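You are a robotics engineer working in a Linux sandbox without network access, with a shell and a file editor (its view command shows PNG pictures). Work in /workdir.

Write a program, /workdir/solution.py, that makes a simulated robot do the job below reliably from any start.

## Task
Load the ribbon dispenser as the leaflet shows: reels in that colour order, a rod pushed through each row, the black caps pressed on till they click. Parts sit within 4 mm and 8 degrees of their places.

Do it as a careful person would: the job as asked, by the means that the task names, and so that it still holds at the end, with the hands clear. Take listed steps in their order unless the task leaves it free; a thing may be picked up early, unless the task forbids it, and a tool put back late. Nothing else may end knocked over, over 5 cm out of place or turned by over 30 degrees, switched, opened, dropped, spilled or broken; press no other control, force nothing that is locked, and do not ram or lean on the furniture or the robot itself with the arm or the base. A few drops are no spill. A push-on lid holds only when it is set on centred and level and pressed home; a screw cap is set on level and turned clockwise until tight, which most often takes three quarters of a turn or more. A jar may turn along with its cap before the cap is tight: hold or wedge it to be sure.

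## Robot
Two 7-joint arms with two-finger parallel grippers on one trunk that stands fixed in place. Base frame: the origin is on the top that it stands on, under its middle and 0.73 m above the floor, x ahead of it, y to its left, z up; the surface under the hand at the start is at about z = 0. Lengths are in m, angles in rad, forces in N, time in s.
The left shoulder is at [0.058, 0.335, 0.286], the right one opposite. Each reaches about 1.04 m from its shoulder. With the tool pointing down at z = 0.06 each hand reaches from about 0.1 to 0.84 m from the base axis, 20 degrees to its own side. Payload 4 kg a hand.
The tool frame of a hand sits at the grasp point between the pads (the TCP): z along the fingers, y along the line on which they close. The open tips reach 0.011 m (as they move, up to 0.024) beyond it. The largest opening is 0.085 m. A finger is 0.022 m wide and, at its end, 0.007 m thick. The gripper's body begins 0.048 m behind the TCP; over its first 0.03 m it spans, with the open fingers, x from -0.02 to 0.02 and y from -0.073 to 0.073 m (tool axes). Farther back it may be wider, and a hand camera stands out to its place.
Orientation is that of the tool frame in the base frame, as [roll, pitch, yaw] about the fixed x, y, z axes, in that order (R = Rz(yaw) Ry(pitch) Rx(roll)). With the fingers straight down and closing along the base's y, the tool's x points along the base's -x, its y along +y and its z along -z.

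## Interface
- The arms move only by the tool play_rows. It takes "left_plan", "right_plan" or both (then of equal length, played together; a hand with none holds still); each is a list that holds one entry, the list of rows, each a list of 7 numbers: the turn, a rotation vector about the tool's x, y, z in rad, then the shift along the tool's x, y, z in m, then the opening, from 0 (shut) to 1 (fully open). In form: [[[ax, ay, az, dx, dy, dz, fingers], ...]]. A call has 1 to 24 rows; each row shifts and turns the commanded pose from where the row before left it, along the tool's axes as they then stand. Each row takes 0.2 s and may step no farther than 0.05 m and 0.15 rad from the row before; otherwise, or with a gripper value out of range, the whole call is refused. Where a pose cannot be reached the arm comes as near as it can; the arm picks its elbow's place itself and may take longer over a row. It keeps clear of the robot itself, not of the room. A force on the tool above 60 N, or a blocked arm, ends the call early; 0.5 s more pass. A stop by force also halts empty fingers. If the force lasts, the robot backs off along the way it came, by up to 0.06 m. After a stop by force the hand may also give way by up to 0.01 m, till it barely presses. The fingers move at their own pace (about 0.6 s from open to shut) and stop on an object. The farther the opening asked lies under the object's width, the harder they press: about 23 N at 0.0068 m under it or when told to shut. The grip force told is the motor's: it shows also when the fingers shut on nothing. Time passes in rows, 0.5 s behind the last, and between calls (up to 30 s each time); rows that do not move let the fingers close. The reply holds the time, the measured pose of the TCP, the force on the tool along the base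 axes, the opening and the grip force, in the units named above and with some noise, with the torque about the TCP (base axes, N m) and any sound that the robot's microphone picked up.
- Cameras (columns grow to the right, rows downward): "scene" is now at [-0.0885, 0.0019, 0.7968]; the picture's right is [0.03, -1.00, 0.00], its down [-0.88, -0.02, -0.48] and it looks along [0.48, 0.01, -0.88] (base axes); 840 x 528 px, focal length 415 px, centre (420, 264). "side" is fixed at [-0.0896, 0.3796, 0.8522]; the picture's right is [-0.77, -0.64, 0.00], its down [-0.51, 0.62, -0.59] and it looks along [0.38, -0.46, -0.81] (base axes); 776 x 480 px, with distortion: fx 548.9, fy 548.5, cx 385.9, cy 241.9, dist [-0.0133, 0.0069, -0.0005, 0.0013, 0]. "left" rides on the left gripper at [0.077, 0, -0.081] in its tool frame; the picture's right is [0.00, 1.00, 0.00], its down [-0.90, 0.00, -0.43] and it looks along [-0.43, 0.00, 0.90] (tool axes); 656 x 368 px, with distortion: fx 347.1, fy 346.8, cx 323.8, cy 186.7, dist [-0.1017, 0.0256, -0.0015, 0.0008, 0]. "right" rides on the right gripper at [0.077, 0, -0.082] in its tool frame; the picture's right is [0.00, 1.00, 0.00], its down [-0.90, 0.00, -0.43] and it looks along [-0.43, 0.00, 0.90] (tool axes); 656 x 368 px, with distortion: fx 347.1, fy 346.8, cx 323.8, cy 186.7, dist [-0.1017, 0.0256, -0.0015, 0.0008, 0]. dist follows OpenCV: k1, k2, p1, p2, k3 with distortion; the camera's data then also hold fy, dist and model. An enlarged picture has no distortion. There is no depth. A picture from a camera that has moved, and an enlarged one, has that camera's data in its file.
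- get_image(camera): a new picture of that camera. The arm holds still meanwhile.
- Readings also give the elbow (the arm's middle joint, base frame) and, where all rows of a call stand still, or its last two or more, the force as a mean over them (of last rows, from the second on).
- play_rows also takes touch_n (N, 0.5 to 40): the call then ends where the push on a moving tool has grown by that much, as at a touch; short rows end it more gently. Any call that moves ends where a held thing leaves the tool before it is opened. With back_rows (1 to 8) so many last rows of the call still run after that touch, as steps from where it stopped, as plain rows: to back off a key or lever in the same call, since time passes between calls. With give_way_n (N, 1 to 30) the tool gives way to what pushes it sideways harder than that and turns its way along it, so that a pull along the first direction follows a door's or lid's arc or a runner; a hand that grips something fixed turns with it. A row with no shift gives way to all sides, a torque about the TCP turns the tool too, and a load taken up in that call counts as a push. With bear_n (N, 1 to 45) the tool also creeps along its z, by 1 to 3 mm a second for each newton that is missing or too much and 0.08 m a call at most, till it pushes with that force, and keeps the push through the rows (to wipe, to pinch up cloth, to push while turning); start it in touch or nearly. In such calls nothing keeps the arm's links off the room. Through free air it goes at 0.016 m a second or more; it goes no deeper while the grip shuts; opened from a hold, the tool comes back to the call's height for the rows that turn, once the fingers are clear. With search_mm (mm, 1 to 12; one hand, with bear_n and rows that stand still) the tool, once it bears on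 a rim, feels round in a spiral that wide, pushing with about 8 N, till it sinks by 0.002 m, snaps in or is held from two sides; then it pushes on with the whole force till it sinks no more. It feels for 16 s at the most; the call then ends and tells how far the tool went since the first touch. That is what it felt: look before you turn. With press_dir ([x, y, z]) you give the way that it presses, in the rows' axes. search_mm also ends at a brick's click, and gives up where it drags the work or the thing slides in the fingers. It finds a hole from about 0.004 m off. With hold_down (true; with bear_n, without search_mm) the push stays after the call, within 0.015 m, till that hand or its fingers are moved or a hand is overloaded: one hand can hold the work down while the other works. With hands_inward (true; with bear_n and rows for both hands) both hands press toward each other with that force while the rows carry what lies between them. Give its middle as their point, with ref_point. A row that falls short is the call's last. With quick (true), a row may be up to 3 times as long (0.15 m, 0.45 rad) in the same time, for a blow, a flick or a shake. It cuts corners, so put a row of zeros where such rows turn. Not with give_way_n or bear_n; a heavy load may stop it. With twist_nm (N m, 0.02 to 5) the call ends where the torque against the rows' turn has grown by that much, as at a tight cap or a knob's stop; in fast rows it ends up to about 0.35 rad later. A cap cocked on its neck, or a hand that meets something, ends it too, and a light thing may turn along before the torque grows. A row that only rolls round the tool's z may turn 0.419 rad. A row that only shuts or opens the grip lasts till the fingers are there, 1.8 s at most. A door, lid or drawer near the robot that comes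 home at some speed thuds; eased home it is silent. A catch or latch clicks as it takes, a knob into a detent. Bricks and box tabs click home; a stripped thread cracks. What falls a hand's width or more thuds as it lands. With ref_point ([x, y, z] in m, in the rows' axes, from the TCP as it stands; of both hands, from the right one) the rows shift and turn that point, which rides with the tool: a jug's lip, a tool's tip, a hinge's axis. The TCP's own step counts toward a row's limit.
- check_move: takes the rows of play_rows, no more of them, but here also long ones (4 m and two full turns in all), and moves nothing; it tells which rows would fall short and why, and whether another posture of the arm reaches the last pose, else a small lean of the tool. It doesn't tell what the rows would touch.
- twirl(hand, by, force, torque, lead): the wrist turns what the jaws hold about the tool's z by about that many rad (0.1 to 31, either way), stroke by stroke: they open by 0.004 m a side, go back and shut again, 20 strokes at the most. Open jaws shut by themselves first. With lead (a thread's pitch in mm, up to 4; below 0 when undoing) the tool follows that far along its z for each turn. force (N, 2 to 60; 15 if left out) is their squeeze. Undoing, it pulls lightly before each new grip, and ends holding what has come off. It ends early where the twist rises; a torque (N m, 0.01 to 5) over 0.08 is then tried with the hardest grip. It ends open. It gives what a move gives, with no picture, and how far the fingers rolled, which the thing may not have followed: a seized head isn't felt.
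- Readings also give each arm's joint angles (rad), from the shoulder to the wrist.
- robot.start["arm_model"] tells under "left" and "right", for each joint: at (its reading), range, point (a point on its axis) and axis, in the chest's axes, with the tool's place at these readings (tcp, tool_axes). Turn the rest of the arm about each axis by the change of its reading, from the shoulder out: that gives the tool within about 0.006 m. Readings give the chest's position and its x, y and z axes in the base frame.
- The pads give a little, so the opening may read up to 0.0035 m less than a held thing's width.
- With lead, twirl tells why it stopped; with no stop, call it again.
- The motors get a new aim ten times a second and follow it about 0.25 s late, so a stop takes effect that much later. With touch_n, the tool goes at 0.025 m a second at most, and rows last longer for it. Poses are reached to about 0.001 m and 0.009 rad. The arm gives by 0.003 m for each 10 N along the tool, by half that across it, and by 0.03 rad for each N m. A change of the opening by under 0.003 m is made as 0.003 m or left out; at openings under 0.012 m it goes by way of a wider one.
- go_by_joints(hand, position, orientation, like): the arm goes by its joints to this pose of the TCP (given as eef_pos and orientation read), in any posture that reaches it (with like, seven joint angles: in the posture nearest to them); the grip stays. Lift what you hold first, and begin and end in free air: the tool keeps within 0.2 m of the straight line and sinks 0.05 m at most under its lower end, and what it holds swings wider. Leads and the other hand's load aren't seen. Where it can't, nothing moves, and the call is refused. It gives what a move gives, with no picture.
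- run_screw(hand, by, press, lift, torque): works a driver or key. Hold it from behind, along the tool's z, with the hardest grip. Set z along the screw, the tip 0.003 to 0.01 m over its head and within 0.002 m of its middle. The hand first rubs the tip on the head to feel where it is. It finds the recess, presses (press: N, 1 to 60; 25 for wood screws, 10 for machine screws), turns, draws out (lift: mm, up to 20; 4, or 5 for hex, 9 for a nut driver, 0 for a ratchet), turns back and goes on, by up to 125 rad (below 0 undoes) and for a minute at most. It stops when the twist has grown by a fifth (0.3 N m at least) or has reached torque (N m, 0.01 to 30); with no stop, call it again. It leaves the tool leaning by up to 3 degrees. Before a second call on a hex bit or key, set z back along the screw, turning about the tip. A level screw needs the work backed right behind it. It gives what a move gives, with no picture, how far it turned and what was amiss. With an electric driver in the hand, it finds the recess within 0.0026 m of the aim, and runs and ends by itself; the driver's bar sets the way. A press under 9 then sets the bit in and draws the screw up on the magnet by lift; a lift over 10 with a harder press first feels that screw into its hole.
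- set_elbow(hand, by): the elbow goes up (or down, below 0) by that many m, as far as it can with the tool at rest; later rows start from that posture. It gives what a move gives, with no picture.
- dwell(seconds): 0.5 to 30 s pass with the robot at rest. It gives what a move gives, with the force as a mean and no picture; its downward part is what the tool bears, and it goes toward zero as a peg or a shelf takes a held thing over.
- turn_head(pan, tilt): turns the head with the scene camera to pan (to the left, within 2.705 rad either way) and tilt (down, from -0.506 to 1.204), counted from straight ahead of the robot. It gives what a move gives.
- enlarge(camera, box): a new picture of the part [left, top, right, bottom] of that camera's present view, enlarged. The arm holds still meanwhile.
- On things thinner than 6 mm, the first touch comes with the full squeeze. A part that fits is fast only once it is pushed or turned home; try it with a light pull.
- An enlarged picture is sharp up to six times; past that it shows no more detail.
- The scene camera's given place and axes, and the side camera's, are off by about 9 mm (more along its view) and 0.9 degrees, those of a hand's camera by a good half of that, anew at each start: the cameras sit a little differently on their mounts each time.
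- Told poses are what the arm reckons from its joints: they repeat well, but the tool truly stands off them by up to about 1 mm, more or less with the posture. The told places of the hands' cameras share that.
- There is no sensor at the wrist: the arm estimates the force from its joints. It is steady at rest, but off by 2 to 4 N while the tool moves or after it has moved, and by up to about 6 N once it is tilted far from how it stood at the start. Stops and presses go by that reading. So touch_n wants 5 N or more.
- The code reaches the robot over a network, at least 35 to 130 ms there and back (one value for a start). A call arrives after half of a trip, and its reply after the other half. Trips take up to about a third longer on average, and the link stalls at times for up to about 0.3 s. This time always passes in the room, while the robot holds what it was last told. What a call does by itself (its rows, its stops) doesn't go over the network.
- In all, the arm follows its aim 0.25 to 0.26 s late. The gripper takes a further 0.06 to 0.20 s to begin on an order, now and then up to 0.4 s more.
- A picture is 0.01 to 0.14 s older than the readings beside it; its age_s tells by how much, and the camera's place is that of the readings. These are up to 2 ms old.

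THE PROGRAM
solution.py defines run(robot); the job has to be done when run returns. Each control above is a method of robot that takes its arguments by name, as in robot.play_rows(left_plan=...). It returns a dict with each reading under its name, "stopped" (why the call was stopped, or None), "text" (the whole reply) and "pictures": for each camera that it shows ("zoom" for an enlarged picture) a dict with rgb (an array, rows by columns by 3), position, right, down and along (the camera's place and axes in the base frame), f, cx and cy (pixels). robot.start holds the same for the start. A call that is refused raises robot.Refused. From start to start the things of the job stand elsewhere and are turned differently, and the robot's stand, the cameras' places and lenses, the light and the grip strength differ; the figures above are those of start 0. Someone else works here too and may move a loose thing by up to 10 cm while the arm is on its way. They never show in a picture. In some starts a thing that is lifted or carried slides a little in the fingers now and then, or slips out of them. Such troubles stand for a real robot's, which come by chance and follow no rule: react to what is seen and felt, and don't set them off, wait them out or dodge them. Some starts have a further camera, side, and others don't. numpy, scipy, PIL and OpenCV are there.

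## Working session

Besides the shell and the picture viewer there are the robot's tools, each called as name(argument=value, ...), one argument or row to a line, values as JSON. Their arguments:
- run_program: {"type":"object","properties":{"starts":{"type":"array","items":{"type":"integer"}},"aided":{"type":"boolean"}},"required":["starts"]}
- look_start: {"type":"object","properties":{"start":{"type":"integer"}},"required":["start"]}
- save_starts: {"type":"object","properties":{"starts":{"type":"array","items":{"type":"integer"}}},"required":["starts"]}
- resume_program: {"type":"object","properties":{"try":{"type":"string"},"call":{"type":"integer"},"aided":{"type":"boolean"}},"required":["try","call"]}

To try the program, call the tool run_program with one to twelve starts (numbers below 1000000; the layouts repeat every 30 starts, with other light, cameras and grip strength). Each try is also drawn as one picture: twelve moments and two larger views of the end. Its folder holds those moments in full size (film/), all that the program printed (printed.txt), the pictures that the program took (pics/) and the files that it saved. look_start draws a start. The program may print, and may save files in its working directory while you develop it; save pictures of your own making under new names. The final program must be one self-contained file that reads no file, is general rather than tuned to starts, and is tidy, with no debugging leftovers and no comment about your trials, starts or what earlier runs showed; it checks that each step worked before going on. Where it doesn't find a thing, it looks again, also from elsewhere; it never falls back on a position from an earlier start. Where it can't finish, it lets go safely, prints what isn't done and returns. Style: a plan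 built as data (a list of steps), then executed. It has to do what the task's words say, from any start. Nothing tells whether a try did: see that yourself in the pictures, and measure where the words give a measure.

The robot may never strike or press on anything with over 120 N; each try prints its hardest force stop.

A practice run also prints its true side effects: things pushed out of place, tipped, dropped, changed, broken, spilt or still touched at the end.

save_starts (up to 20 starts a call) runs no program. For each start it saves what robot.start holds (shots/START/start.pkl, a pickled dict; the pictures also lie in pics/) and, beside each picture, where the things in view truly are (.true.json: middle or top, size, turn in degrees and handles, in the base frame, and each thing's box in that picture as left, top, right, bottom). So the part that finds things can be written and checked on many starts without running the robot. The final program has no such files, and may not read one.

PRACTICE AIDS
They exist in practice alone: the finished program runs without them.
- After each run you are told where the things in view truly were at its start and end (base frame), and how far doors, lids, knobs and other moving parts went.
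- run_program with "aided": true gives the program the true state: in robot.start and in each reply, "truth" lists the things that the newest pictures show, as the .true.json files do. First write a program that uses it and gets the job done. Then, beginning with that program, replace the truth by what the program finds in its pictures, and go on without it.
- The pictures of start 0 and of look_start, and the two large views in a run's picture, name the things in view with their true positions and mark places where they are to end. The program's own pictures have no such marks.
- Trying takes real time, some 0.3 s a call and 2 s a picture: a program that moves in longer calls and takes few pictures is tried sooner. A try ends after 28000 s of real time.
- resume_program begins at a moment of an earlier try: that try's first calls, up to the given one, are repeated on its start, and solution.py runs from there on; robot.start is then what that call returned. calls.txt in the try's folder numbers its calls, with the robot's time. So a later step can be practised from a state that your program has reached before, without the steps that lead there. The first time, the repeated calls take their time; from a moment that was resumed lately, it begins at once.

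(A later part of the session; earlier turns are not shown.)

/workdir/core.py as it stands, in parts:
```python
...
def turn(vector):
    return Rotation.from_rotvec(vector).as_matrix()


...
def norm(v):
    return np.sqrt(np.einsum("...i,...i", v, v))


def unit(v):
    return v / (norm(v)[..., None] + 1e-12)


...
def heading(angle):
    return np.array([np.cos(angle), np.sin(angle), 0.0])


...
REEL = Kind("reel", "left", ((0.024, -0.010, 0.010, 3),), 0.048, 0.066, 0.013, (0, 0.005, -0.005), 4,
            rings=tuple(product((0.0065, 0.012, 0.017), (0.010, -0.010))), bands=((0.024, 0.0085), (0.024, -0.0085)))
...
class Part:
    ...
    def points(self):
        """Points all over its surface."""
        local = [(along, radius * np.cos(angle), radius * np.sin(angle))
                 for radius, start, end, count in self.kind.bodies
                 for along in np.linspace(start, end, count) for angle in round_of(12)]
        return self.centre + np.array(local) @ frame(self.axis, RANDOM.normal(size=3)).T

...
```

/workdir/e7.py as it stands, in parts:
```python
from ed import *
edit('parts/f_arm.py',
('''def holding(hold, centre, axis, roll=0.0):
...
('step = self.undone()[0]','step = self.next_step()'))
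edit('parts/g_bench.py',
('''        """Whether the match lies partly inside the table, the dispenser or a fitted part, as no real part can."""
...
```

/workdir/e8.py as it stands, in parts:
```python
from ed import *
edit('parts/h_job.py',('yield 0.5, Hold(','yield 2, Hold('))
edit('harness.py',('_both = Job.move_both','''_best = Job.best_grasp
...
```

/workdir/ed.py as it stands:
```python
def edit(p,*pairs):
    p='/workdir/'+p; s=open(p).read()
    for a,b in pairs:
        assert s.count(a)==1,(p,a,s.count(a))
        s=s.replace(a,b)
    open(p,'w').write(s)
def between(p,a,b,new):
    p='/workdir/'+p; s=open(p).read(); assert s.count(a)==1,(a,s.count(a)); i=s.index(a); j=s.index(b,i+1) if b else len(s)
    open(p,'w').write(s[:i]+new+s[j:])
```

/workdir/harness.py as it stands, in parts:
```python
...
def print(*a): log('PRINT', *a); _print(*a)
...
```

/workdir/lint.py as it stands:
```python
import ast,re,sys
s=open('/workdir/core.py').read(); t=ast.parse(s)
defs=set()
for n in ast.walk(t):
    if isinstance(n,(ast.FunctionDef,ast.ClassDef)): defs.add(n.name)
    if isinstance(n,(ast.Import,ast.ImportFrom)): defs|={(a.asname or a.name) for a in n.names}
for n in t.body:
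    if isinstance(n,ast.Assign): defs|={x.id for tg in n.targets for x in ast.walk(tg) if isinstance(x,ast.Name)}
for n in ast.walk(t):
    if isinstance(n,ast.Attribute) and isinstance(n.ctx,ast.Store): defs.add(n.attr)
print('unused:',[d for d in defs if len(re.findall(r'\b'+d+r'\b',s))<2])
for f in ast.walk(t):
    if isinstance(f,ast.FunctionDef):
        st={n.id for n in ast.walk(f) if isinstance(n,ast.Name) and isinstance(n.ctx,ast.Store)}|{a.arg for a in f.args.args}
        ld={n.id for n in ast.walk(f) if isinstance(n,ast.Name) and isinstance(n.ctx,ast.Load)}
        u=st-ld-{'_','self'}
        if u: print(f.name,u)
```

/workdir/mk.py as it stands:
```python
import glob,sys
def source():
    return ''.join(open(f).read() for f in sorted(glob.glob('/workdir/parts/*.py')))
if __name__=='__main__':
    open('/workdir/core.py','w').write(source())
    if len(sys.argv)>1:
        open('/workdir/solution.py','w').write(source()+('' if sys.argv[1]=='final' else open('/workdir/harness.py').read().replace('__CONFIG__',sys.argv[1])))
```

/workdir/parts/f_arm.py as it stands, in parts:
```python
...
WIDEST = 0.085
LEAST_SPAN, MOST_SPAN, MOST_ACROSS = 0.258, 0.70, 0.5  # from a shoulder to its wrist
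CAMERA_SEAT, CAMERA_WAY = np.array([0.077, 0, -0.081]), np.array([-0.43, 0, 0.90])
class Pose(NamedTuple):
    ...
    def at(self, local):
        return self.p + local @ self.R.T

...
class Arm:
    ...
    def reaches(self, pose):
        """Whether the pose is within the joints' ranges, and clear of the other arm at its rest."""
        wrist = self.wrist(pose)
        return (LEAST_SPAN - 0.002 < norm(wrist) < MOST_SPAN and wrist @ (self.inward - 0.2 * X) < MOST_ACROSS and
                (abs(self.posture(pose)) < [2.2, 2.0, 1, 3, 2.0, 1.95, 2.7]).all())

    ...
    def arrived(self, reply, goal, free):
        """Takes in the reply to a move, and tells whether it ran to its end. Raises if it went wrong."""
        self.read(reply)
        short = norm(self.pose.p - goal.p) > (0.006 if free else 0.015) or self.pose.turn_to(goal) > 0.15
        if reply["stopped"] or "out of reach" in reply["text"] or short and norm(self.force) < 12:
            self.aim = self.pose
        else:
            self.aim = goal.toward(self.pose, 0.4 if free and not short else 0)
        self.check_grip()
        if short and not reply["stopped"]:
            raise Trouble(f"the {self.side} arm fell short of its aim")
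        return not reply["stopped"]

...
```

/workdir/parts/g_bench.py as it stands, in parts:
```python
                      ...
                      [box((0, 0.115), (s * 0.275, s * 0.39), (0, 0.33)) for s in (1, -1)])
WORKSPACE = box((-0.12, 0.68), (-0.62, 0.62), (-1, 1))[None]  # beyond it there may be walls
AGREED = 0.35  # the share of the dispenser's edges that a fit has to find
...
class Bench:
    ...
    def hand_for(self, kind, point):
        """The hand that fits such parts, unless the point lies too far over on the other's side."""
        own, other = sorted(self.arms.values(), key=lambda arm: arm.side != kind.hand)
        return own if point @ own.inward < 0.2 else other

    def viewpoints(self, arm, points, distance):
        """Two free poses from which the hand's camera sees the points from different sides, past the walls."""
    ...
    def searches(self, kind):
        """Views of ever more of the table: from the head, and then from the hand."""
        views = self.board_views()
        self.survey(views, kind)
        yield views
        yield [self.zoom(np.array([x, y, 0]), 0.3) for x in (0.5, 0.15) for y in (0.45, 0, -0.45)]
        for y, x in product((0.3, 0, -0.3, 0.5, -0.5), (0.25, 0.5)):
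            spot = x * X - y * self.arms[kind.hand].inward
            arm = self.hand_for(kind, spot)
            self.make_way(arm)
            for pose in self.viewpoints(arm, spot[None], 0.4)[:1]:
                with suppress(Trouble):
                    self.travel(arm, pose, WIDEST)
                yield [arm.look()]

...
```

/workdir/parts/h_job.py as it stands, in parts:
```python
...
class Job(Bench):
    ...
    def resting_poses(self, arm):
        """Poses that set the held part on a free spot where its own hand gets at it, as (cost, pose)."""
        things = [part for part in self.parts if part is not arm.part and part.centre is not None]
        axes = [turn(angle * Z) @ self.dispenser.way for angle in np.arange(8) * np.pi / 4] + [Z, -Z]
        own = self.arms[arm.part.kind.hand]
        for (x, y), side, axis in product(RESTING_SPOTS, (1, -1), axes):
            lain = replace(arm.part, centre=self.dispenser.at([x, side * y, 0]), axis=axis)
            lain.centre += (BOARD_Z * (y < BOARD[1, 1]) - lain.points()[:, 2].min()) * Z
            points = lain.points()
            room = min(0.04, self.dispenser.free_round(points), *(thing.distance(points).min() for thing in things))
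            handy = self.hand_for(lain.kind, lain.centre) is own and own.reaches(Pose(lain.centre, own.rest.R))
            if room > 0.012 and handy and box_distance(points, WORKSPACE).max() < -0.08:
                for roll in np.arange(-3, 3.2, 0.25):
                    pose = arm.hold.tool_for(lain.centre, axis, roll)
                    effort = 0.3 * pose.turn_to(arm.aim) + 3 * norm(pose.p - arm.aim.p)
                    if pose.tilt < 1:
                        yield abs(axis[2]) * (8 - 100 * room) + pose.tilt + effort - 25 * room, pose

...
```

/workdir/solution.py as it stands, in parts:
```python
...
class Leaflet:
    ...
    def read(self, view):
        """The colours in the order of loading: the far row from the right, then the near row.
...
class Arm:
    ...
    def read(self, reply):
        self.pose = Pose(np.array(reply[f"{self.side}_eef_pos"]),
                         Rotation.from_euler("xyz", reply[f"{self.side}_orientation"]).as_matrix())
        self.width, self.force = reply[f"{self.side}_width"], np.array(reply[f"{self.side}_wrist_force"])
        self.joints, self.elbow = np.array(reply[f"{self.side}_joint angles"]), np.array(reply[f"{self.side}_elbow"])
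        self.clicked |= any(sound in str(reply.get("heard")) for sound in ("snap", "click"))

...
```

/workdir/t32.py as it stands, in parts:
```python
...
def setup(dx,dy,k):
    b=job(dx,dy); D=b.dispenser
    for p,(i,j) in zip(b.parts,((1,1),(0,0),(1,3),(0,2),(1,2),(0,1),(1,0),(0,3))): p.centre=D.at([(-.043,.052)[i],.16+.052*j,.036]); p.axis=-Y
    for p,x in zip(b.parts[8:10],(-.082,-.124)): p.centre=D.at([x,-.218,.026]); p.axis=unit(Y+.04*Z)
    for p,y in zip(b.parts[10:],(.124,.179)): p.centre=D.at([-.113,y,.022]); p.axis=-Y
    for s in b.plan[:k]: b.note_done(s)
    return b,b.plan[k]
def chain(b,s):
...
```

```bash
cd /workdir && cat > e9.py <<'E'
from ed import *
edit('parts/f_arm.py',
('LEAST_SPAN, MOST_SPAN, MOST_ACROSS = 0.258, 0.70, 0.5  # from a shoulder to its wrist','LEAST_SPAN, MOST_SPAN, MOST_ACROSS, MOST_OUT = 0.258, 0.70, 0.5, 0.125  # from a shoulder to its wrist'),
('''        """Whether the pose is within the joints' ranges, and clear of the other arm at its rest."""
        wrist = self.wrist(pose)
        return (LEAST_SPAN - 0.002 < norm(wrist) < MOST_SPAN and wrist @ (self.inward - 0.2 * X) < MOST_ACROSS and
''','''        """Whether the pose is within the joints' ranges, and clear of the resting other arm and of side walls."""
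        wrist = self.wrist(pose)
        return (LEAST_SPAN - 0.002 < norm(wrist) < MOST_SPAN and
                wrist @ (self.inward - 0.2 * X) < MOST_ACROSS and wrist @ self.inward > -MOST_OUT and
'''))
edit('parts/g_bench.py',('(-0.62, 0.62)','(-0.58, 0.58)'),('(0.3, 0, -0.3, 0.5, -0.5)','(0.3, 0, -0.3, 0.42, -0.42)'))
E
python3 e9.py; python3 mk.py; awk 'length>120' parts/*.py; cat > t33.py <<'E'
from t32 import *
import sys
for dx,dy in eval(sys.argv[1]):
    nv=[]
    for k in range(12):
        b,s=setup(dx,dy,k); a=b.arms[s.part.kind.hand]; nv.append(len(b.viewpoints(a,s.part.points(),.16+1.1*s.part.kind.reach)))
    for y,x in product((0.3, 0, -0.3, 0.42, -0.42),(.25,.5)):
        sp=x*X+y*Y; nv.append('s%d'%len(b.viewpoints(b.hand_for(REEL,sp),sp[None],.4)))
    print(dx,dy,*nv)
    for k,c in ((0,(.05,.12,.022)),(3,(0,.105,.022)),(7,(0,.2,.0315))):
        b,s=setup(dx,dy,k); s.part.centre,s.part.axis=b.dispenser.at(c),Z; print('  up',k,*chain(b,s))
    b,s=setup(dx,dy,9); s.part.centre,s.part.axis=b.dispenser.at([-.105,-.2,.018]),unit(Y-.04*Z); print('  rod',*chain(b,s))
    b,s=setup(dx,dy,9); print('  rod0',*chain(b,s))
E
(python3 t33.py '((.285,-.12),(.335,-.12),(.335,.08))' > o1.txt 2>&1 & python3 t33.py '((.285,-.07),(.335,-.07),(.285,-.02))' > o2.txt 2>&1; wait); cat o1.txt o2.txt | cut -c1-170
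```

```text
0.285 -0.12 2 2 2 2 2 2 2 2 2 2 2 2 s2 s2 s2 s2 s2 s2 s2 s2 s2 s2
  up 0 [a t0.6 p-0.8 r3.2] 49,410 [a t0.0 p-0.0 r19.8] ok
  up 3 [a t0.5 p-0.9 r6.2] 10,110^ [a t0.6 p-0.8 r1.8] 10,110^ [a t0.6 p-0.8 r1.8] 10,110^ [a t0.6 p-0.8 r1.8] 10,110^ [a t0.6 p-0.8 r1.8] 10,110^ LOOP
  up 7 [a t0.8 p-0.7 r3.1] 49,410 [a t0.0 p-0.0 r19.7] ok
  rod [a t0.7 p-0.6 r0.2] 95,-209 [a t0.0 p-0.0 r5.1] ok
  rod0 [a t0.5 p-0.0 r0.8] ok
0.335 -0.12 2 2 2 2 2 2 2 2 2 2 2 2 s2 s2 s2 s2 s2 s2 s2 s2 s2 s2
  up 0 [a t0.6 p-0.8 r3.2] 49,110 [a t0.0 p-0.0 r19.7] ok
  up 3 [a t0.6 p-0.8 r5.1] 10,110^ [a t0.6 p-0.8 r5.0] 10,110^ [a t0.6 p-0.8 r5.0] 10,110^ [a t0.6 p-0.8 r5.0] 10,110^ [a t0.6 p-0.8 r5.0] 10,110^ LOOP
  up 7 [a t0.8 p-0.7 r3.1] 10,110 [a t0.0 p-0.0 r19.8] ok
  rod [a t0.7 p-0.6 r0.9] 10,-209 [a t0.0 p-0.0 r5.0] ok
  rod0 [a t0.4 p-0.0 r2.1] ok
0.335 0.08 2 2 2 2 2 2 2 2 2 2 2 2 s2 s2 s2 s2 s2 s2 s2 s2 s2 s2
  up 0 [a t0.6 p-0.8 r3.2] 49,110 [a t0.0 p-0.0 r19.8] ok
  up 3 [a t0.6 p-0.8 r2.1] 10,-150 [a t0.0 p-0.0 r19.7] ok
  up 7 [a t0.8 p-0.7 r3.1] 10,110 [a t0.0 p-0.0 r19.4] ok
  rod [a t0.0 p0.0 r1.1] ok
  rod0 [a t0.1 p-0.0 r2.9] ok
0.285 -0.07 2 2 2 2 2 2 2 2 2 2 2 2 s2 s2 s2 s2 s2 s2 s2 s2 s2 s2
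  up 0 [a t0.6 p-0.8 r3.2] 49,410 [a t0.0 p-0.0 r19.6] ok
  up 3 [a t0.5 p-0.9 r4.8] 10,110^ [a t0.5 p-0.9 r6.2] 10,110^ [a t0.5 p-0.9 r6.2] 10,110^ [a t0.5 p-0.9 r6.2] 10,110^ [a t0.5 p-0.9 r6.2] 10,110^ LOOP
  up 7 [a t0.8 p-0.7 r3.1] 49,410 [a t0.0 p-0.0 r19.7] ok
  rod [a t0.7 p-0.6 r0.9] 95,-210 [a t0.0 p-0.0 r5.1] ok
  rod0 [a t0.5 p-0.0 r0.8] ok
0.335 -0.07 2 2 2 2 2 2 2 2 2 2 2 2 s2 s2 s2 s2 s2 s2 s2 s2 s2 s2
  up 0 [a t0.6 p-0.8 r3.2] 49,110 [a t0.0 p-0.0 r19.7] ok
  up 3 [a t0.6 p-0.8 r2.1] 10,110^ [a t0.6 p-0.8 r3.8] 10,110^ [a t0.6 p-0.8 r3.8] 10,110^ [a t0.6 p-0.8 r3.8] 10,110^ [a t0.6 p-0.8 r3.8] 10,110^ LOOP
  up 7 [a t0.8 p-0.7 r3.1] 10,110 [a t0.0 p-0.0 r19.8] ok
  rod [a t0.5 p-0.4 r0.7] 10,-210 [a t0.0 p-0.0 r5.0] ok
  rod0 [a t0.4 p-0.0 r2.1] ok
0.285 -0.02 2 2 2 2 2 2 2 2 2 2 2 2 s2 s2 s2 s2 s2 s2 s2 s2 s2 s2
  up 0 [a t0.6 p-0.8 r3.2] 49,-150 [a t0.0 p-0.0 r19.8] ok
  up 3 [a t0.6 p-0.8 r2.1] 49,-150 [a t0.0 p-0.0 r19.2] ok
  up 7 [a t0.8 p-0.7 r3.1] 49,410 [a t0.0 p-0.0 r19.4] ok
  rod [a t0.5 p-0.4 r0.7] 10,-210 [a t0.0 p-0.0 r4.8] ok
  rod0 [a t0.5 p-0.0 r0.8] ok
```

```bash
cd /workdir && cat > e10.py <<'E'
from ed import *
edit('parts/h_job.py',
('''        axes = [turn(angle * Z) @ self.dispenser.way for angle in np.arange(8) * np.pi / 4] + [Z, -Z]
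''','''        slants = (0,) if abs(arm.hold.axis[2]) < 0.7 else (0, 0.2, -0.2)  # from these it rocks back level
        axes = [Z, -Z, *(unit(heading(self.dispenser.place[2] + k * np.pi / 4) + slant * Z)
                         for k in range(8) for slant in slants)]
'''))
E
python3 e10.py; python3 mk.py; (python3 t33.py '((.285,-.12),(.335,-.12))' > o1.txt 2>&1 & python3 t33.py '((.285,-.07),(.335,-.07))' > o2.txt 2>&1; wait); cat o1.txt o2.txt | grep up | cut -c1-170;  python3 mk.py "{'random':(3,0,1),'spin':0.3}"
```

```text
  up 0 [a t0.6 p-0.8 r3.2] 49,410 [a t0.0 p-0.0 r19.6] ok
  up 3 [a t0.5 p-0.9 r6.2] 49,470 [a t0.2 p-0.0 r15.3] ok
  up 7 [a t0.8 p-0.7 r3.1] 49,410 [a t0.0 p-0.0 r19.2] ok
  up 0 [a t0.6 p-0.8 r3.2] 49,110 [a t0.0 p-0.0 r19.5] ok
  up 3 [a t0.6 p-0.8 r5.1] 10,410 [a t0.2 p-0.0 r19.3] ok
  up 7 [a t0.8 p-0.7 r3.1] 10,110 [a t0.0 p-0.0 r19.8] ok
  up 0 [a t0.6 p-0.8 r3.2] 49,410 [a t0.0 p-0.0 r19.8] ok
  up 3 [a t0.5 p-0.9 r4.8] 49,470 [a t0.2 p-0.0 r19.2] ok
  up 7 [a t0.8 p-0.7 r3.1] 49,410 [a t0.0 p-0.0 r19.2] ok
  up 0 [a t0.6 p-0.8 r3.2] 49,410 [a t0.0 p-0.0 r19.8] ok
  up 3 [a t0.6 p-0.8 r2.1] 10,410 [a t0.2 p-0.0 r19.3] ok
  up 7 [a t0.8 p-0.7 r3.1] 10,110 [a t0.0 p-0.0 r19.8] ok
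```

run_program(
  starts=[96,619,730,835],
  aided=true,
)

```text
start 96: the program ran to its end; ended at 1096 s after 664 calls; force stops 0; side effects: none; picture: runs/040_start96/film.png
truly, at the start (base frame, m): green ribbon reel middle [0.242, 0.196, 0.036], turned 0.0 degrees; teal ribbon reel middle [0.337, 0.04, 0.036], turned 0.0 degrees; blue ribbon reel middle [0.242, 0.092, 0.036], turned 0.0 degrees; purple ribbon reel middle [0.337, 0.144, 0.036], turned 0.0 degrees; wooden rod middle [0.203, -0.338, 0.027], turned -157.0 degrees; pink ribbon reel middle [0.242, 0.144, 0.036], turned 0.0 degrees; red ribbon reel middle [0.337, 0.196, 0.036], turned 0.0 degrees; orange ribbon reel middle [0.242, 0.04, 0.036], turned 0.0 degrees; yellow ribbon reel middle [0.337, 0.092, 0.036], turned 0.0 degrees; wooden rod middle [0.161, -0.338, 0.027], turned -157.0 degrees; black end cap middle [0.172, 0.004, 0.022], turned 0.0 degrees; black end cap middle [0.172, 0.059, 0.022], turned 0.0 degrees; ribbon leaflet middle [0.547, -0.096, 0.133], turned -85.0 degrees; ribbon dispenser middle [0.285, -0.12, 0.036], turned -90.0 degrees; ribbon work board middle [0.275, -0.12, 0.013], turned -90.0 degrees
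truly, at the end (base frame, m): green ribbon reel middle [0.244, -0.071, 0.042], turned -180.0 degrees; teal ribbon reel middle [0.246, -0.103, 0.042], turned 0.0 degrees; blue ribbon reel middle [0.246, -0.135, 0.042], turned 0.0 degrees; purple ribbon reel middle [0.246, -0.167, 0.042], turned 0.0 degrees; wooden rod middle [0.325, -0.125, 0.041], turned -180.0 degrees; pink ribbon reel middle [0.326, -0.072, 0.042], turned 0.0 degrees; red ribbon reel middle [0.325, -0.103, 0.042], turned 0.0 degrees; orange ribbon reel middle [0.326, -0.135, 0.042], turned 0.0 degrees; yellow ribbon reel middle [0.326, -0.167, 0.042], turned 0.0 degrees; wooden rod middle [0.245, -0.125, 0.041], turned -180.0 degrees; black end cap middle [0.325, -0.036, 0.041], turned -180.0 degrees; black end cap middle [0.245, -0.037, 0.041], turned 0.0 degrees; ribbon dispenser middle [0.285, -0.119, 0.036], turned -90.0 degrees; ribbon leaflet middle [0.547, -0.096, 0.133], turned -85.0 degrees
yellow reel of the far row: the yellow reel slipped out of the fingers
yellow reel of the far row: the yellow reel needs a better grip
teal reel of the near row: the teal reel slipped out of the fingers
teal reel of the near row: the teal reel needs a better grip
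green reel of the near row: the green reel slipped out of the fingers
black cap of the far row: the black cap slipped out of the fingers
black cap of the far row: the black cap needs a better grip
Done: the dispenser is loaded.

start 619: the program ran to its end; ended at 824 s after 491 calls; force stops 0; side effects: none; picture: runs/040_start619/film.png
truly, at the start (base frame, m): green ribbon reel middle [0.242, 0.246, 0.036], turned 0.0 degrees; teal ribbon reel middle [0.337, 0.09, 0.036], turned 0.0 degrees; blue ribbon reel middle [0.242, 0.142, 0.036], turned 0.0 degrees; purple ribbon reel middle [0.337, 0.194, 0.036], turned 0.0 degrees; wooden rod middle [0.203, -0.288, 0.027], turned -157.0 degrees; pink ribbon reel middle [0.242, 0.194, 0.036], turned 0.0 degrees; red ribbon reel middle [0.337, 0.246, 0.036], turned 0.0 degrees; orange ribbon reel middle [0.242, 0.09, 0.036], turned 0.0 degrees; yellow ribbon reel middle [0.337, 0.142, 0.036], turned 0.0 degrees; wooden rod middle [0.161, -0.288, 0.027], turned -157.0 degrees; black end cap middle [0.172, 0.054, 0.022], turned 0.0 degrees; black end cap middle [0.172, 0.109, 0.022], turned 0.0 degrees; ribbon dispenser middle [0.285, -0.07, 0.036], turned -90.0 degrees; ribbon leaflet middle [0.542, -0.148, 0.133], turned -90.0 degrees; ribbon work board middle [0.275, -0.07, 0.013], turned -90.0 degrees
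truly, at the end (base frame, m): green ribbon reel middle [0.245, -0.022, 0.042], turned 1.0 degrees; teal ribbon reel middle [0.246, -0.054, 0.042], turned 0.0 degrees; blue ribbon reel middle [0.246, -0.085, 0.042], turned 0.0 degrees; purple ribbon reel middle [0.245, -0.117, 0.042], turned 0.0 degrees; wooden rod middle [0.325, -0.075, 0.041], turned -180.0 degrees; pink ribbon reel middle [0.325, -0.022, 0.042], turned 1.0 degrees; red ribbon reel middle [0.325, -0.053, 0.042], turned 0.0 degrees; orange ribbon reel middle [0.325, -0.085, 0.042], turned 0.0 degrees; yellow ribbon reel middle [0.324, -0.117, 0.042], turned 0.0 degrees; wooden rod middle [0.245, -0.076, 0.041], turned -180.0 degrees; black end cap middle [0.244, 0.013, 0.041], turned 0.0 degrees; black end cap middle [0.324, 0.014, 0.041], turned -180.0 degrees; ribbon leaflet middle [0.542, -0.148, 0.133], turned -90.0 degrees
red reel of the far row: the red reel slipped out of the fingers
pink reel of the far row: the pink reel slipped out of the fingers
pink reel of the far row: the pink reel needs a better grip
green reel of the near row: the green reel slipped out of the fingers
black cap of the far row: the black cap slipped out of the fingers
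black cap of the far row: the black cap needs a better grip
Done: the dispenser is loaded.

start 730: the program ran to its end; ended at 842 s after 578 calls; force stops 0; side effects: rb purple on the floor; picture: runs/040_start730/film.png
truly, at the start (base frame, m): green ribbon reel middle [0.292, 0.196, 0.036], turned 0.0 degrees; teal ribbon reel middle [0.387, 0.04, 0.036], turned 0.0 degrees; blue ribbon reel middle [0.292, 0.092, 0.036], turned 0.0 degrees; purple ribbon reel middle [0.387, 0.144, 0.036], turned 0.0 degrees; wooden rod middle [0.253, -0.337, 0.027], turned -157.0 degrees; pink ribbon reel middle [0.292, 0.144, 0.036], turned 0.0 degrees; red ribbon reel middle [0.387, 0.196, 0.036], turned 0.0 degrees; orange ribbon reel middle [0.292, 0.04, 0.036], turned 0.0 degrees; yellow ribbon reel middle [0.387, 0.092, 0.036], turned 0.0 degrees; wooden rod middle [0.211, -0.338, 0.027], turned -157.0 degrees; black end cap middle [0.222, 0.004, 0.022], turned 0.0 degrees; black end cap middle [0.222, 0.059, 0.022], turned 0.0 degrees; ribbon leaflet middle [0.598, -0.057, 0.133], turned -85.0 degrees; ribbon dispenser middle [0.335, -0.12, 0.036], turned -90.0 degrees; ribbon work board middle [0.325, -0.12, 0.013], turned -90.0 degrees
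truly, at the end (base frame, m): green ribbon reel middle [0.296, -0.073, 0.042], turned 0.0 degrees; teal ribbon reel middle [0.295, -0.105, 0.042], turned 0.0 degrees; blue ribbon reel middle [0.295, -0.136, 0.042], turned 1.0 degrees; purple ribbon reel middle [-0.599, -0.165, -0.706], turned -2.0 degrees; wooden rod middle [0.253, -0.338, 0.027], turned -170.0 degrees; pink ribbon reel middle [0.374, -0.073, 0.042], turned 0.0 degrees; red ribbon reel middle [0.375, -0.105, 0.042], turned 0.0 degrees; orange ribbon reel middle [0.375, -0.136, 0.042], turned 0.0 degrees; yellow ribbon reel middle [0.376, -0.168, 0.042], turned 0.0 degrees; wooden rod middle [0.211, -0.338, 0.027], turned -170.0 degrees; black end cap middle [0.222, 0.004, 0.022], turned 0.0 degrees; black end cap middle [0.222, 0.059, 0.022], turned 0.0 degrees; ribbon dispenser middle [0.335, -0.12, 0.036], turned -90.0 degrees
pink reel of the far row: the pink reel slipped out of the fingers
purple reel of the near row: the purple reel slipped out of the fingers
purple reel of the near row: the purple reel is nowhere to be seen
purple reel of the near row: the purple reel is nowhere to be seen
blue reel of the near row: the blue reel slipped out of the fingers
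purple reel of the near row: the purple reel is nowhere to be seen
purple reel of the near row: the purple reel is nowhere to be seen
purple reel of the near row: the purple reel is nowhere to be seen
purple reel of the near row: the purple reel is nowhere to be seen
purple reel of the near row: the purple reel is nowhere to be seen
purple reel of the near row: the purple reel is nowhere to be seen
Stopped: the purple reel of the near row failed 9 times
Not done: purple reel of the near row, wood rod of the far row, wood rod of the near row, black cap of the far row, black cap of the near row

start 835: the program ran to its end; ended at 824 s after 513 calls; force stops 0; side effects: none; picture: runs/040_start835/film.png
truly, at the start (base frame, m): green ribbon reel middle [0.242, 0.246, 0.036], turned 0.0 degrees; teal ribbon reel middle [0.337, 0.09, 0.036], turned 0.0 degrees; blue ribbon reel middle [0.242, 0.142, 0.036], turned 0.0 degrees; purple ribbon reel middle [0.337, 0.194, 0.036], turned 0.0 degrees; wooden rod middle [0.203, -0.288, 0.027], turned -157.0 degrees; pink ribbon reel middle [0.242, 0.194, 0.036], turned 0.0 degrees; red ribbon reel middle [0.337, 0.246, 0.036], turned 0.0 degrees; orange ribbon reel middle [0.242, 0.09, 0.036], turned 0.0 degrees; yellow ribbon reel middle [0.337, 0.142, 0.036], turned 0.0 degrees; wooden rod middle [0.161, -0.288, 0.027], turned -157.0 degrees; black end cap middle [0.172, 0.054, 0.022], turned 0.0 degrees; black end cap middle [0.172, 0.109, 0.022], turned 0.0 degrees; ribbon leaflet middle [0.538, -0.146, 0.133], turned -86.0 degrees; ribbon dispenser middle [0.285, -0.07, 0.036], turned -90.0 degrees; ribbon work board middle [0.275, -0.07, 0.013], turned -90.0 degrees
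truly, at the end (base frame, m): green ribbon reel middle [0.244, -0.022, 0.042], turned -180.0 degrees; teal ribbon reel middle [0.245, -0.053, 0.042], turned 0.0 degrees; blue ribbon reel middle [0.245, -0.086, 0.042], turned 0.0 degrees; purple ribbon reel middle [0.244, -0.117, 0.042], turned 0.0 degrees; wooden rod middle [0.325, -0.076, 0.041], turned -180.0 degrees; pink ribbon reel middle [0.324, -0.022, 0.042], turned 0.0 degrees; red ribbon reel middle [0.325, -0.053, 0.042], turned 0.0 degrees; orange ribbon reel middle [0.325, -0.086, 0.042], turned 0.0 degrees; yellow ribbon reel middle [0.324, -0.117, 0.042], turned -180.0 degrees; wooden rod middle [0.245, -0.075, 0.041], turned 180.0 degrees; black end cap middle [0.245, 0.013, 0.041], turned 0.0 degrees; black end cap middle [0.324, 0.013, 0.041], turned 0.0 degrees; ribbon leaflet middle [0.538, -0.146, 0.133], turned -86.0 degrees
yellow reel of the far row: the yellow reel slipped out of the fingers
yellow reel of the far row: the yellow reel needs a better grip
pink reel of the far row: the pink reel slipped out of the fingers
purple reel of the near row: the purple reel slipped out of the fingers
purple reel of the near row: the purple reel needs a better grip
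black cap of the far row: the left arm fell short of its aim
Done: the dispenser is loaded.
```

```bash
cd /workdir && python3 rep.py 040 | cut -c1-230; grep -B4 -A3 'fell short' runs/040_start835/log.txt | grep -v shows_done | cut -c1-200 | head -12; grep -A4 'DROP purple' runs/040_start730/log.txt | cut -c1-170; grep -h GRASP runs/040*/log.txt runs/039*/log.txt | grep -c '\[-*0.0, -*1.0'
```

```text
040_start619 insp 43-72 56-59 49-59 hold 57-66 34-34 57-67 done 42 42 - F0 feelF2 fit 38 68 88 79 snap 19.6 18.4 calls 491 t 824.1 real 515
040_start730 insp 26-73 - - hold 55-68 - - done 43 - - F0 feelF0 fit 47 66 84 83 snap calls 578 t 841.9 real 449
040_start835 insp 37-68 57-60 56-59 hold 43-64 36-43 43-56 done 41 46 - F0 feelF4 fit 28 66 68 88 snap 16.0 18.3 calls 513 t 823.8 real 524
     call 168 heard None stopped stopped in row 10 (left hand): the held thing left the tool; the commanded pose is now the measured one
     STRAIGHTEN call 229 left [1.57, -0.48, 1.23, 1.72, 0.46, 1.59, 1.2]
     TROUBLE call 410 the left arm fell short of its aim goal [213.4  95.2 110. ] off [-5.6  2.2  0.1] joints [0.8, 0.2, -0.23, 2.52, 0.25, 0.21, 0.24] ['row 8 (row 8: joint 4 at its end (1 is at the shoulder); shor
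040_start96 insp 28-69 23-61 49-61 hold 57-71 31-34 55-78 done 39 45 - F0 feelF3 fit 71 84 84 81 snap 18.7 19.9 calls 664 t 1095.6 real 643
   inspect [399, 403] black cap score 0.57 at [169.9 110.4  17.9] axis [0.01, -1.0, 0.04] err [-2.1  1.4 -4.1] true yaw 0.0 tilt 90
   GRASP black cap axis [1.0, 0.0, -0.0] tilt 0.20 room -0.9
   feel left 406 calls 1 True [ 0.1 -0.6  0.6] F [-1.4 -0.4  0.8] w 34.0
   fit [409] scene 0.65 [283.5 -69.4   0.2] ([0.285, -0.07, 0.036], -90.0)
   TROUBLE call 410 the left arm fell short of its aim goal [213.4  95.2 110. ] off [-5.6  2.2  0.1] joints [0.8, 0.2, -0.23, 2.52, 0.25, 0.21, 0.24] ['row 8 (row 8: joint 4 at its end (1 is at the sh
PRINT black cap of the far row: the left arm fell short of its aim
   check_hold [413] black cap score 0.56 at [208.9  88.6 122.1] axis [0.06, -0.98, 0.19] err [-1.1 -0.4 -0.9] true yaw 117.0 tilt 99
   feel left 415 calls 3 False [-0.  -0.1 11.3] F [-1.3 -0.6  0.2] w 19.1
   fit [423] scene 0.63 [283.5 -69.5   0.1] 
   DROP purple near
   call 155 heard thud stopped None
   TROUBLE call 155 the purple reel slipped out of the fingers goal [ 296.5 -161.7  110.6] off [-0.2 -0.1 -0.6] joints [0.58, 0.94, -0.21, 1.42, -0.72, 1.14, 1.16] [] F [
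PRINT purple reel of the near row: the purple reel slipped out of the fingers
   fit [159] scene 0.75 [ 334.1 -120.8   -1.7] ([0.335, -0.12, 0.036], -90.0)
3
```

```bash
cd /workdir && python3 - <<'E'
from ed import *
edit('parts/f_arm.py',('(0.006 if free else 0.015)','(0.01 if free else 0.015)'))
E
python3 mk.py final; python3 lint.py; awk 'length>120' solution.py; grep -n -i -E 'start [0-9]|trial|earlier|debug|truth|open\(|TODO' solution.py | cut -c1-140; cat parts/e_leaflet.py; python3 -m pyflakes solution.py 2>&1 | head -3; tail -c 200 solution.py | od -c | tail -3
```

```text
unused: ['run']
1032:        trials = []
1034:            arm.camera.mount, trial = np.zeros(6), Dispenser(self.dispenser.place + [x, y, 0])
1035:            trials.append((trial.fit_with_hand_camera(views), trial, arm.camera.mount))
1036:            if trials[-1][0] > 0.6:
1038:        agreement, found, arm.camera.mount = max(trials, key=lambda trial: trial[0])
# ---------------------------------------------------------------- the leaflet

SHEET_HALF, SHEET_HEIGHT, SHEET_LEAN, STAND_DEPTH = 0.21, 0.297, 0.52, 0.2
# On the sheet, to the right of its middle and up from its foot: the reels of its view from above.
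PATCHES = np.array([(0.1574 - 0.0229 * k, up) for up in (0.0923, 0.035) for k in range(4)])
SHEET_CORNERS = np.array([(-SHEET_HALF, 0), (SHEET_HALF, 0), (SHEET_HALF, SHEET_HEIGHT), (-SHEET_HALF, SHEET_HEIGHT)])


def on_sheet(places, marks):
    """Points of the sheet for each of its places: x and y of its foot's middle, yaw and lean."""
    x, y, yaw, lean = places.T[..., None]
    right, up = marks.T
    back = up * np.sin(lean)
    return np.stack([x + back * np.cos(yaw) + right * np.sin(yaw), y + back * np.sin(yaw) - right * np.cos(yaw),
                     up * np.cos(lean)], -1)


class Leaflet:
    """The leaflet on its stand, found as a pale sheet in a view."""

    def __init__(self, view):
        pale, scale = np.log(view.rgb.min(2) + 10), view.scale(0.5 * X)
        pale = cv2.morphologyEx(pale, cv2.MORPH_CLOSE, np.ones((7, 7), np.uint8))
        sides = np.roll(SHEET_CORNERS, -1, 0) - SHEET_CORNERS
        border = np.concatenate([SHEET_CORNERS + t * sides for t in np.linspace(0.04, 0.96, 12)])
        outward = np.tile(unit(sides)[:, ::-1] * [1, -1], (12, 1))

        def score(places, coarseness):
            light, gap = blur(pale, max(0.7, 0.5 * coarseness * scale)), (0.002 + coarseness) * outward
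            inner, outer = (view.project(on_sheet(places, marks)) for marks in (border - gap, border + gap))
            return (np.tanh(5 * (sample(light, inner) - sample(light, outer))) * view.inside(outer)).mean(1)

        places = RANDOM.uniform([0.3, -0.5, -0.5, SHEET_LEAN], [0.7, 0.5, 0.5, SHEET_LEAN], (8000, 4))
        self.place, self.score = climb(score, places, np.array([1, 1, 4, 2]),
                                       ((0.02, 40), (0.01, 20), (0.005, 5), (0.002, 2), (0.001, 1)))

    def at(self, marks):
        return on_sheet(self.place, np.asarray(marks))

    def distance(self, points):
        x, y, z = np.moveaxis((points - flat(self.place[:3])) @ turn(self.place[2] * Z), -1, 0)
        lean = self.place[3]
        return np.max([z * np.sin(lean) - x * np.cos(lean), abs(y) - SHEET_HALF, x - STAND_DEPTH,
                       z - SHEET_HEIGHT * np.cos(lean)], 0)

    def read(self, view):
        """The colours in the order of loading: the far row from the right, then the near row.

        Each is told by how it differs from the mean of them all, which the light on the sheet leaves as it is.
        """
        tint, known, readings = view.tint_and_shade()[0], np.array(list(RIBBONS.values())), []
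        for shift in product(np.arange(-0.008, 0.0081, 0.002), (-0.006, 0, 0.006)):
            marks = [PATCHES + shift + offset for offset in product((-0.003, 0, 0.003), (-0.008, 0, 0.008))]
            seen = sample(tint, view.project(np.array([self.at(mark) for mark in marks]))).mean(0)
            misses = norm((seen - seen.mean(0))[:, None] - (known - known.mean(0)))
            patch, colour = linear_sum_assignment(misses)
            readings.append((misses[patch, colour].max(), [list(RIBBONS)[k] for k in colour]))
        worst, colours = min(readings)
        return colours if worst < 0.16 else None


python3.13: No module named pyflakes
0000260       e   l   s   e       "   t   h   e       w   h   o   l   e
0000300       j   o   b   "   )   )  \n
0000310
```

```bash
cd /workdir && sed -i 's/\btrials\b/fits/g; s/key=lambda trial: trial\[0\]/key=lambda fit: fit[0]/; s/\btrial\b/guess/g' parts/g_bench.py && sed -n '/def calibrate_hand/,/return found/p' parts/g_bench.py | sed -n 9,16p && python3 mk.py final && python3 -c "import ast;ast.parse(open('solution.py').read())" && md5sum solution.py && cp solution.py final_v1.py
```

```text
        fits = []
        for x, y in product((0, 0.025, -0.025), repeat=2):
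            arm.camera.mount, guess = np.zeros(6), Dispenser(self.dispenser.place + [x, y, 0])
            fits.append((guess.fit_with_hand_camera(views), guess, arm.camera.mount))
            if fits[-1][0] > 0.6:
                break
        agreement, found, arm.camera.mount = max(fits, key=lambda fit: fit[0])
        if agreement < AGREED:
7d3fefa5b5a99da00c81d40dcacad503  solution.py
```

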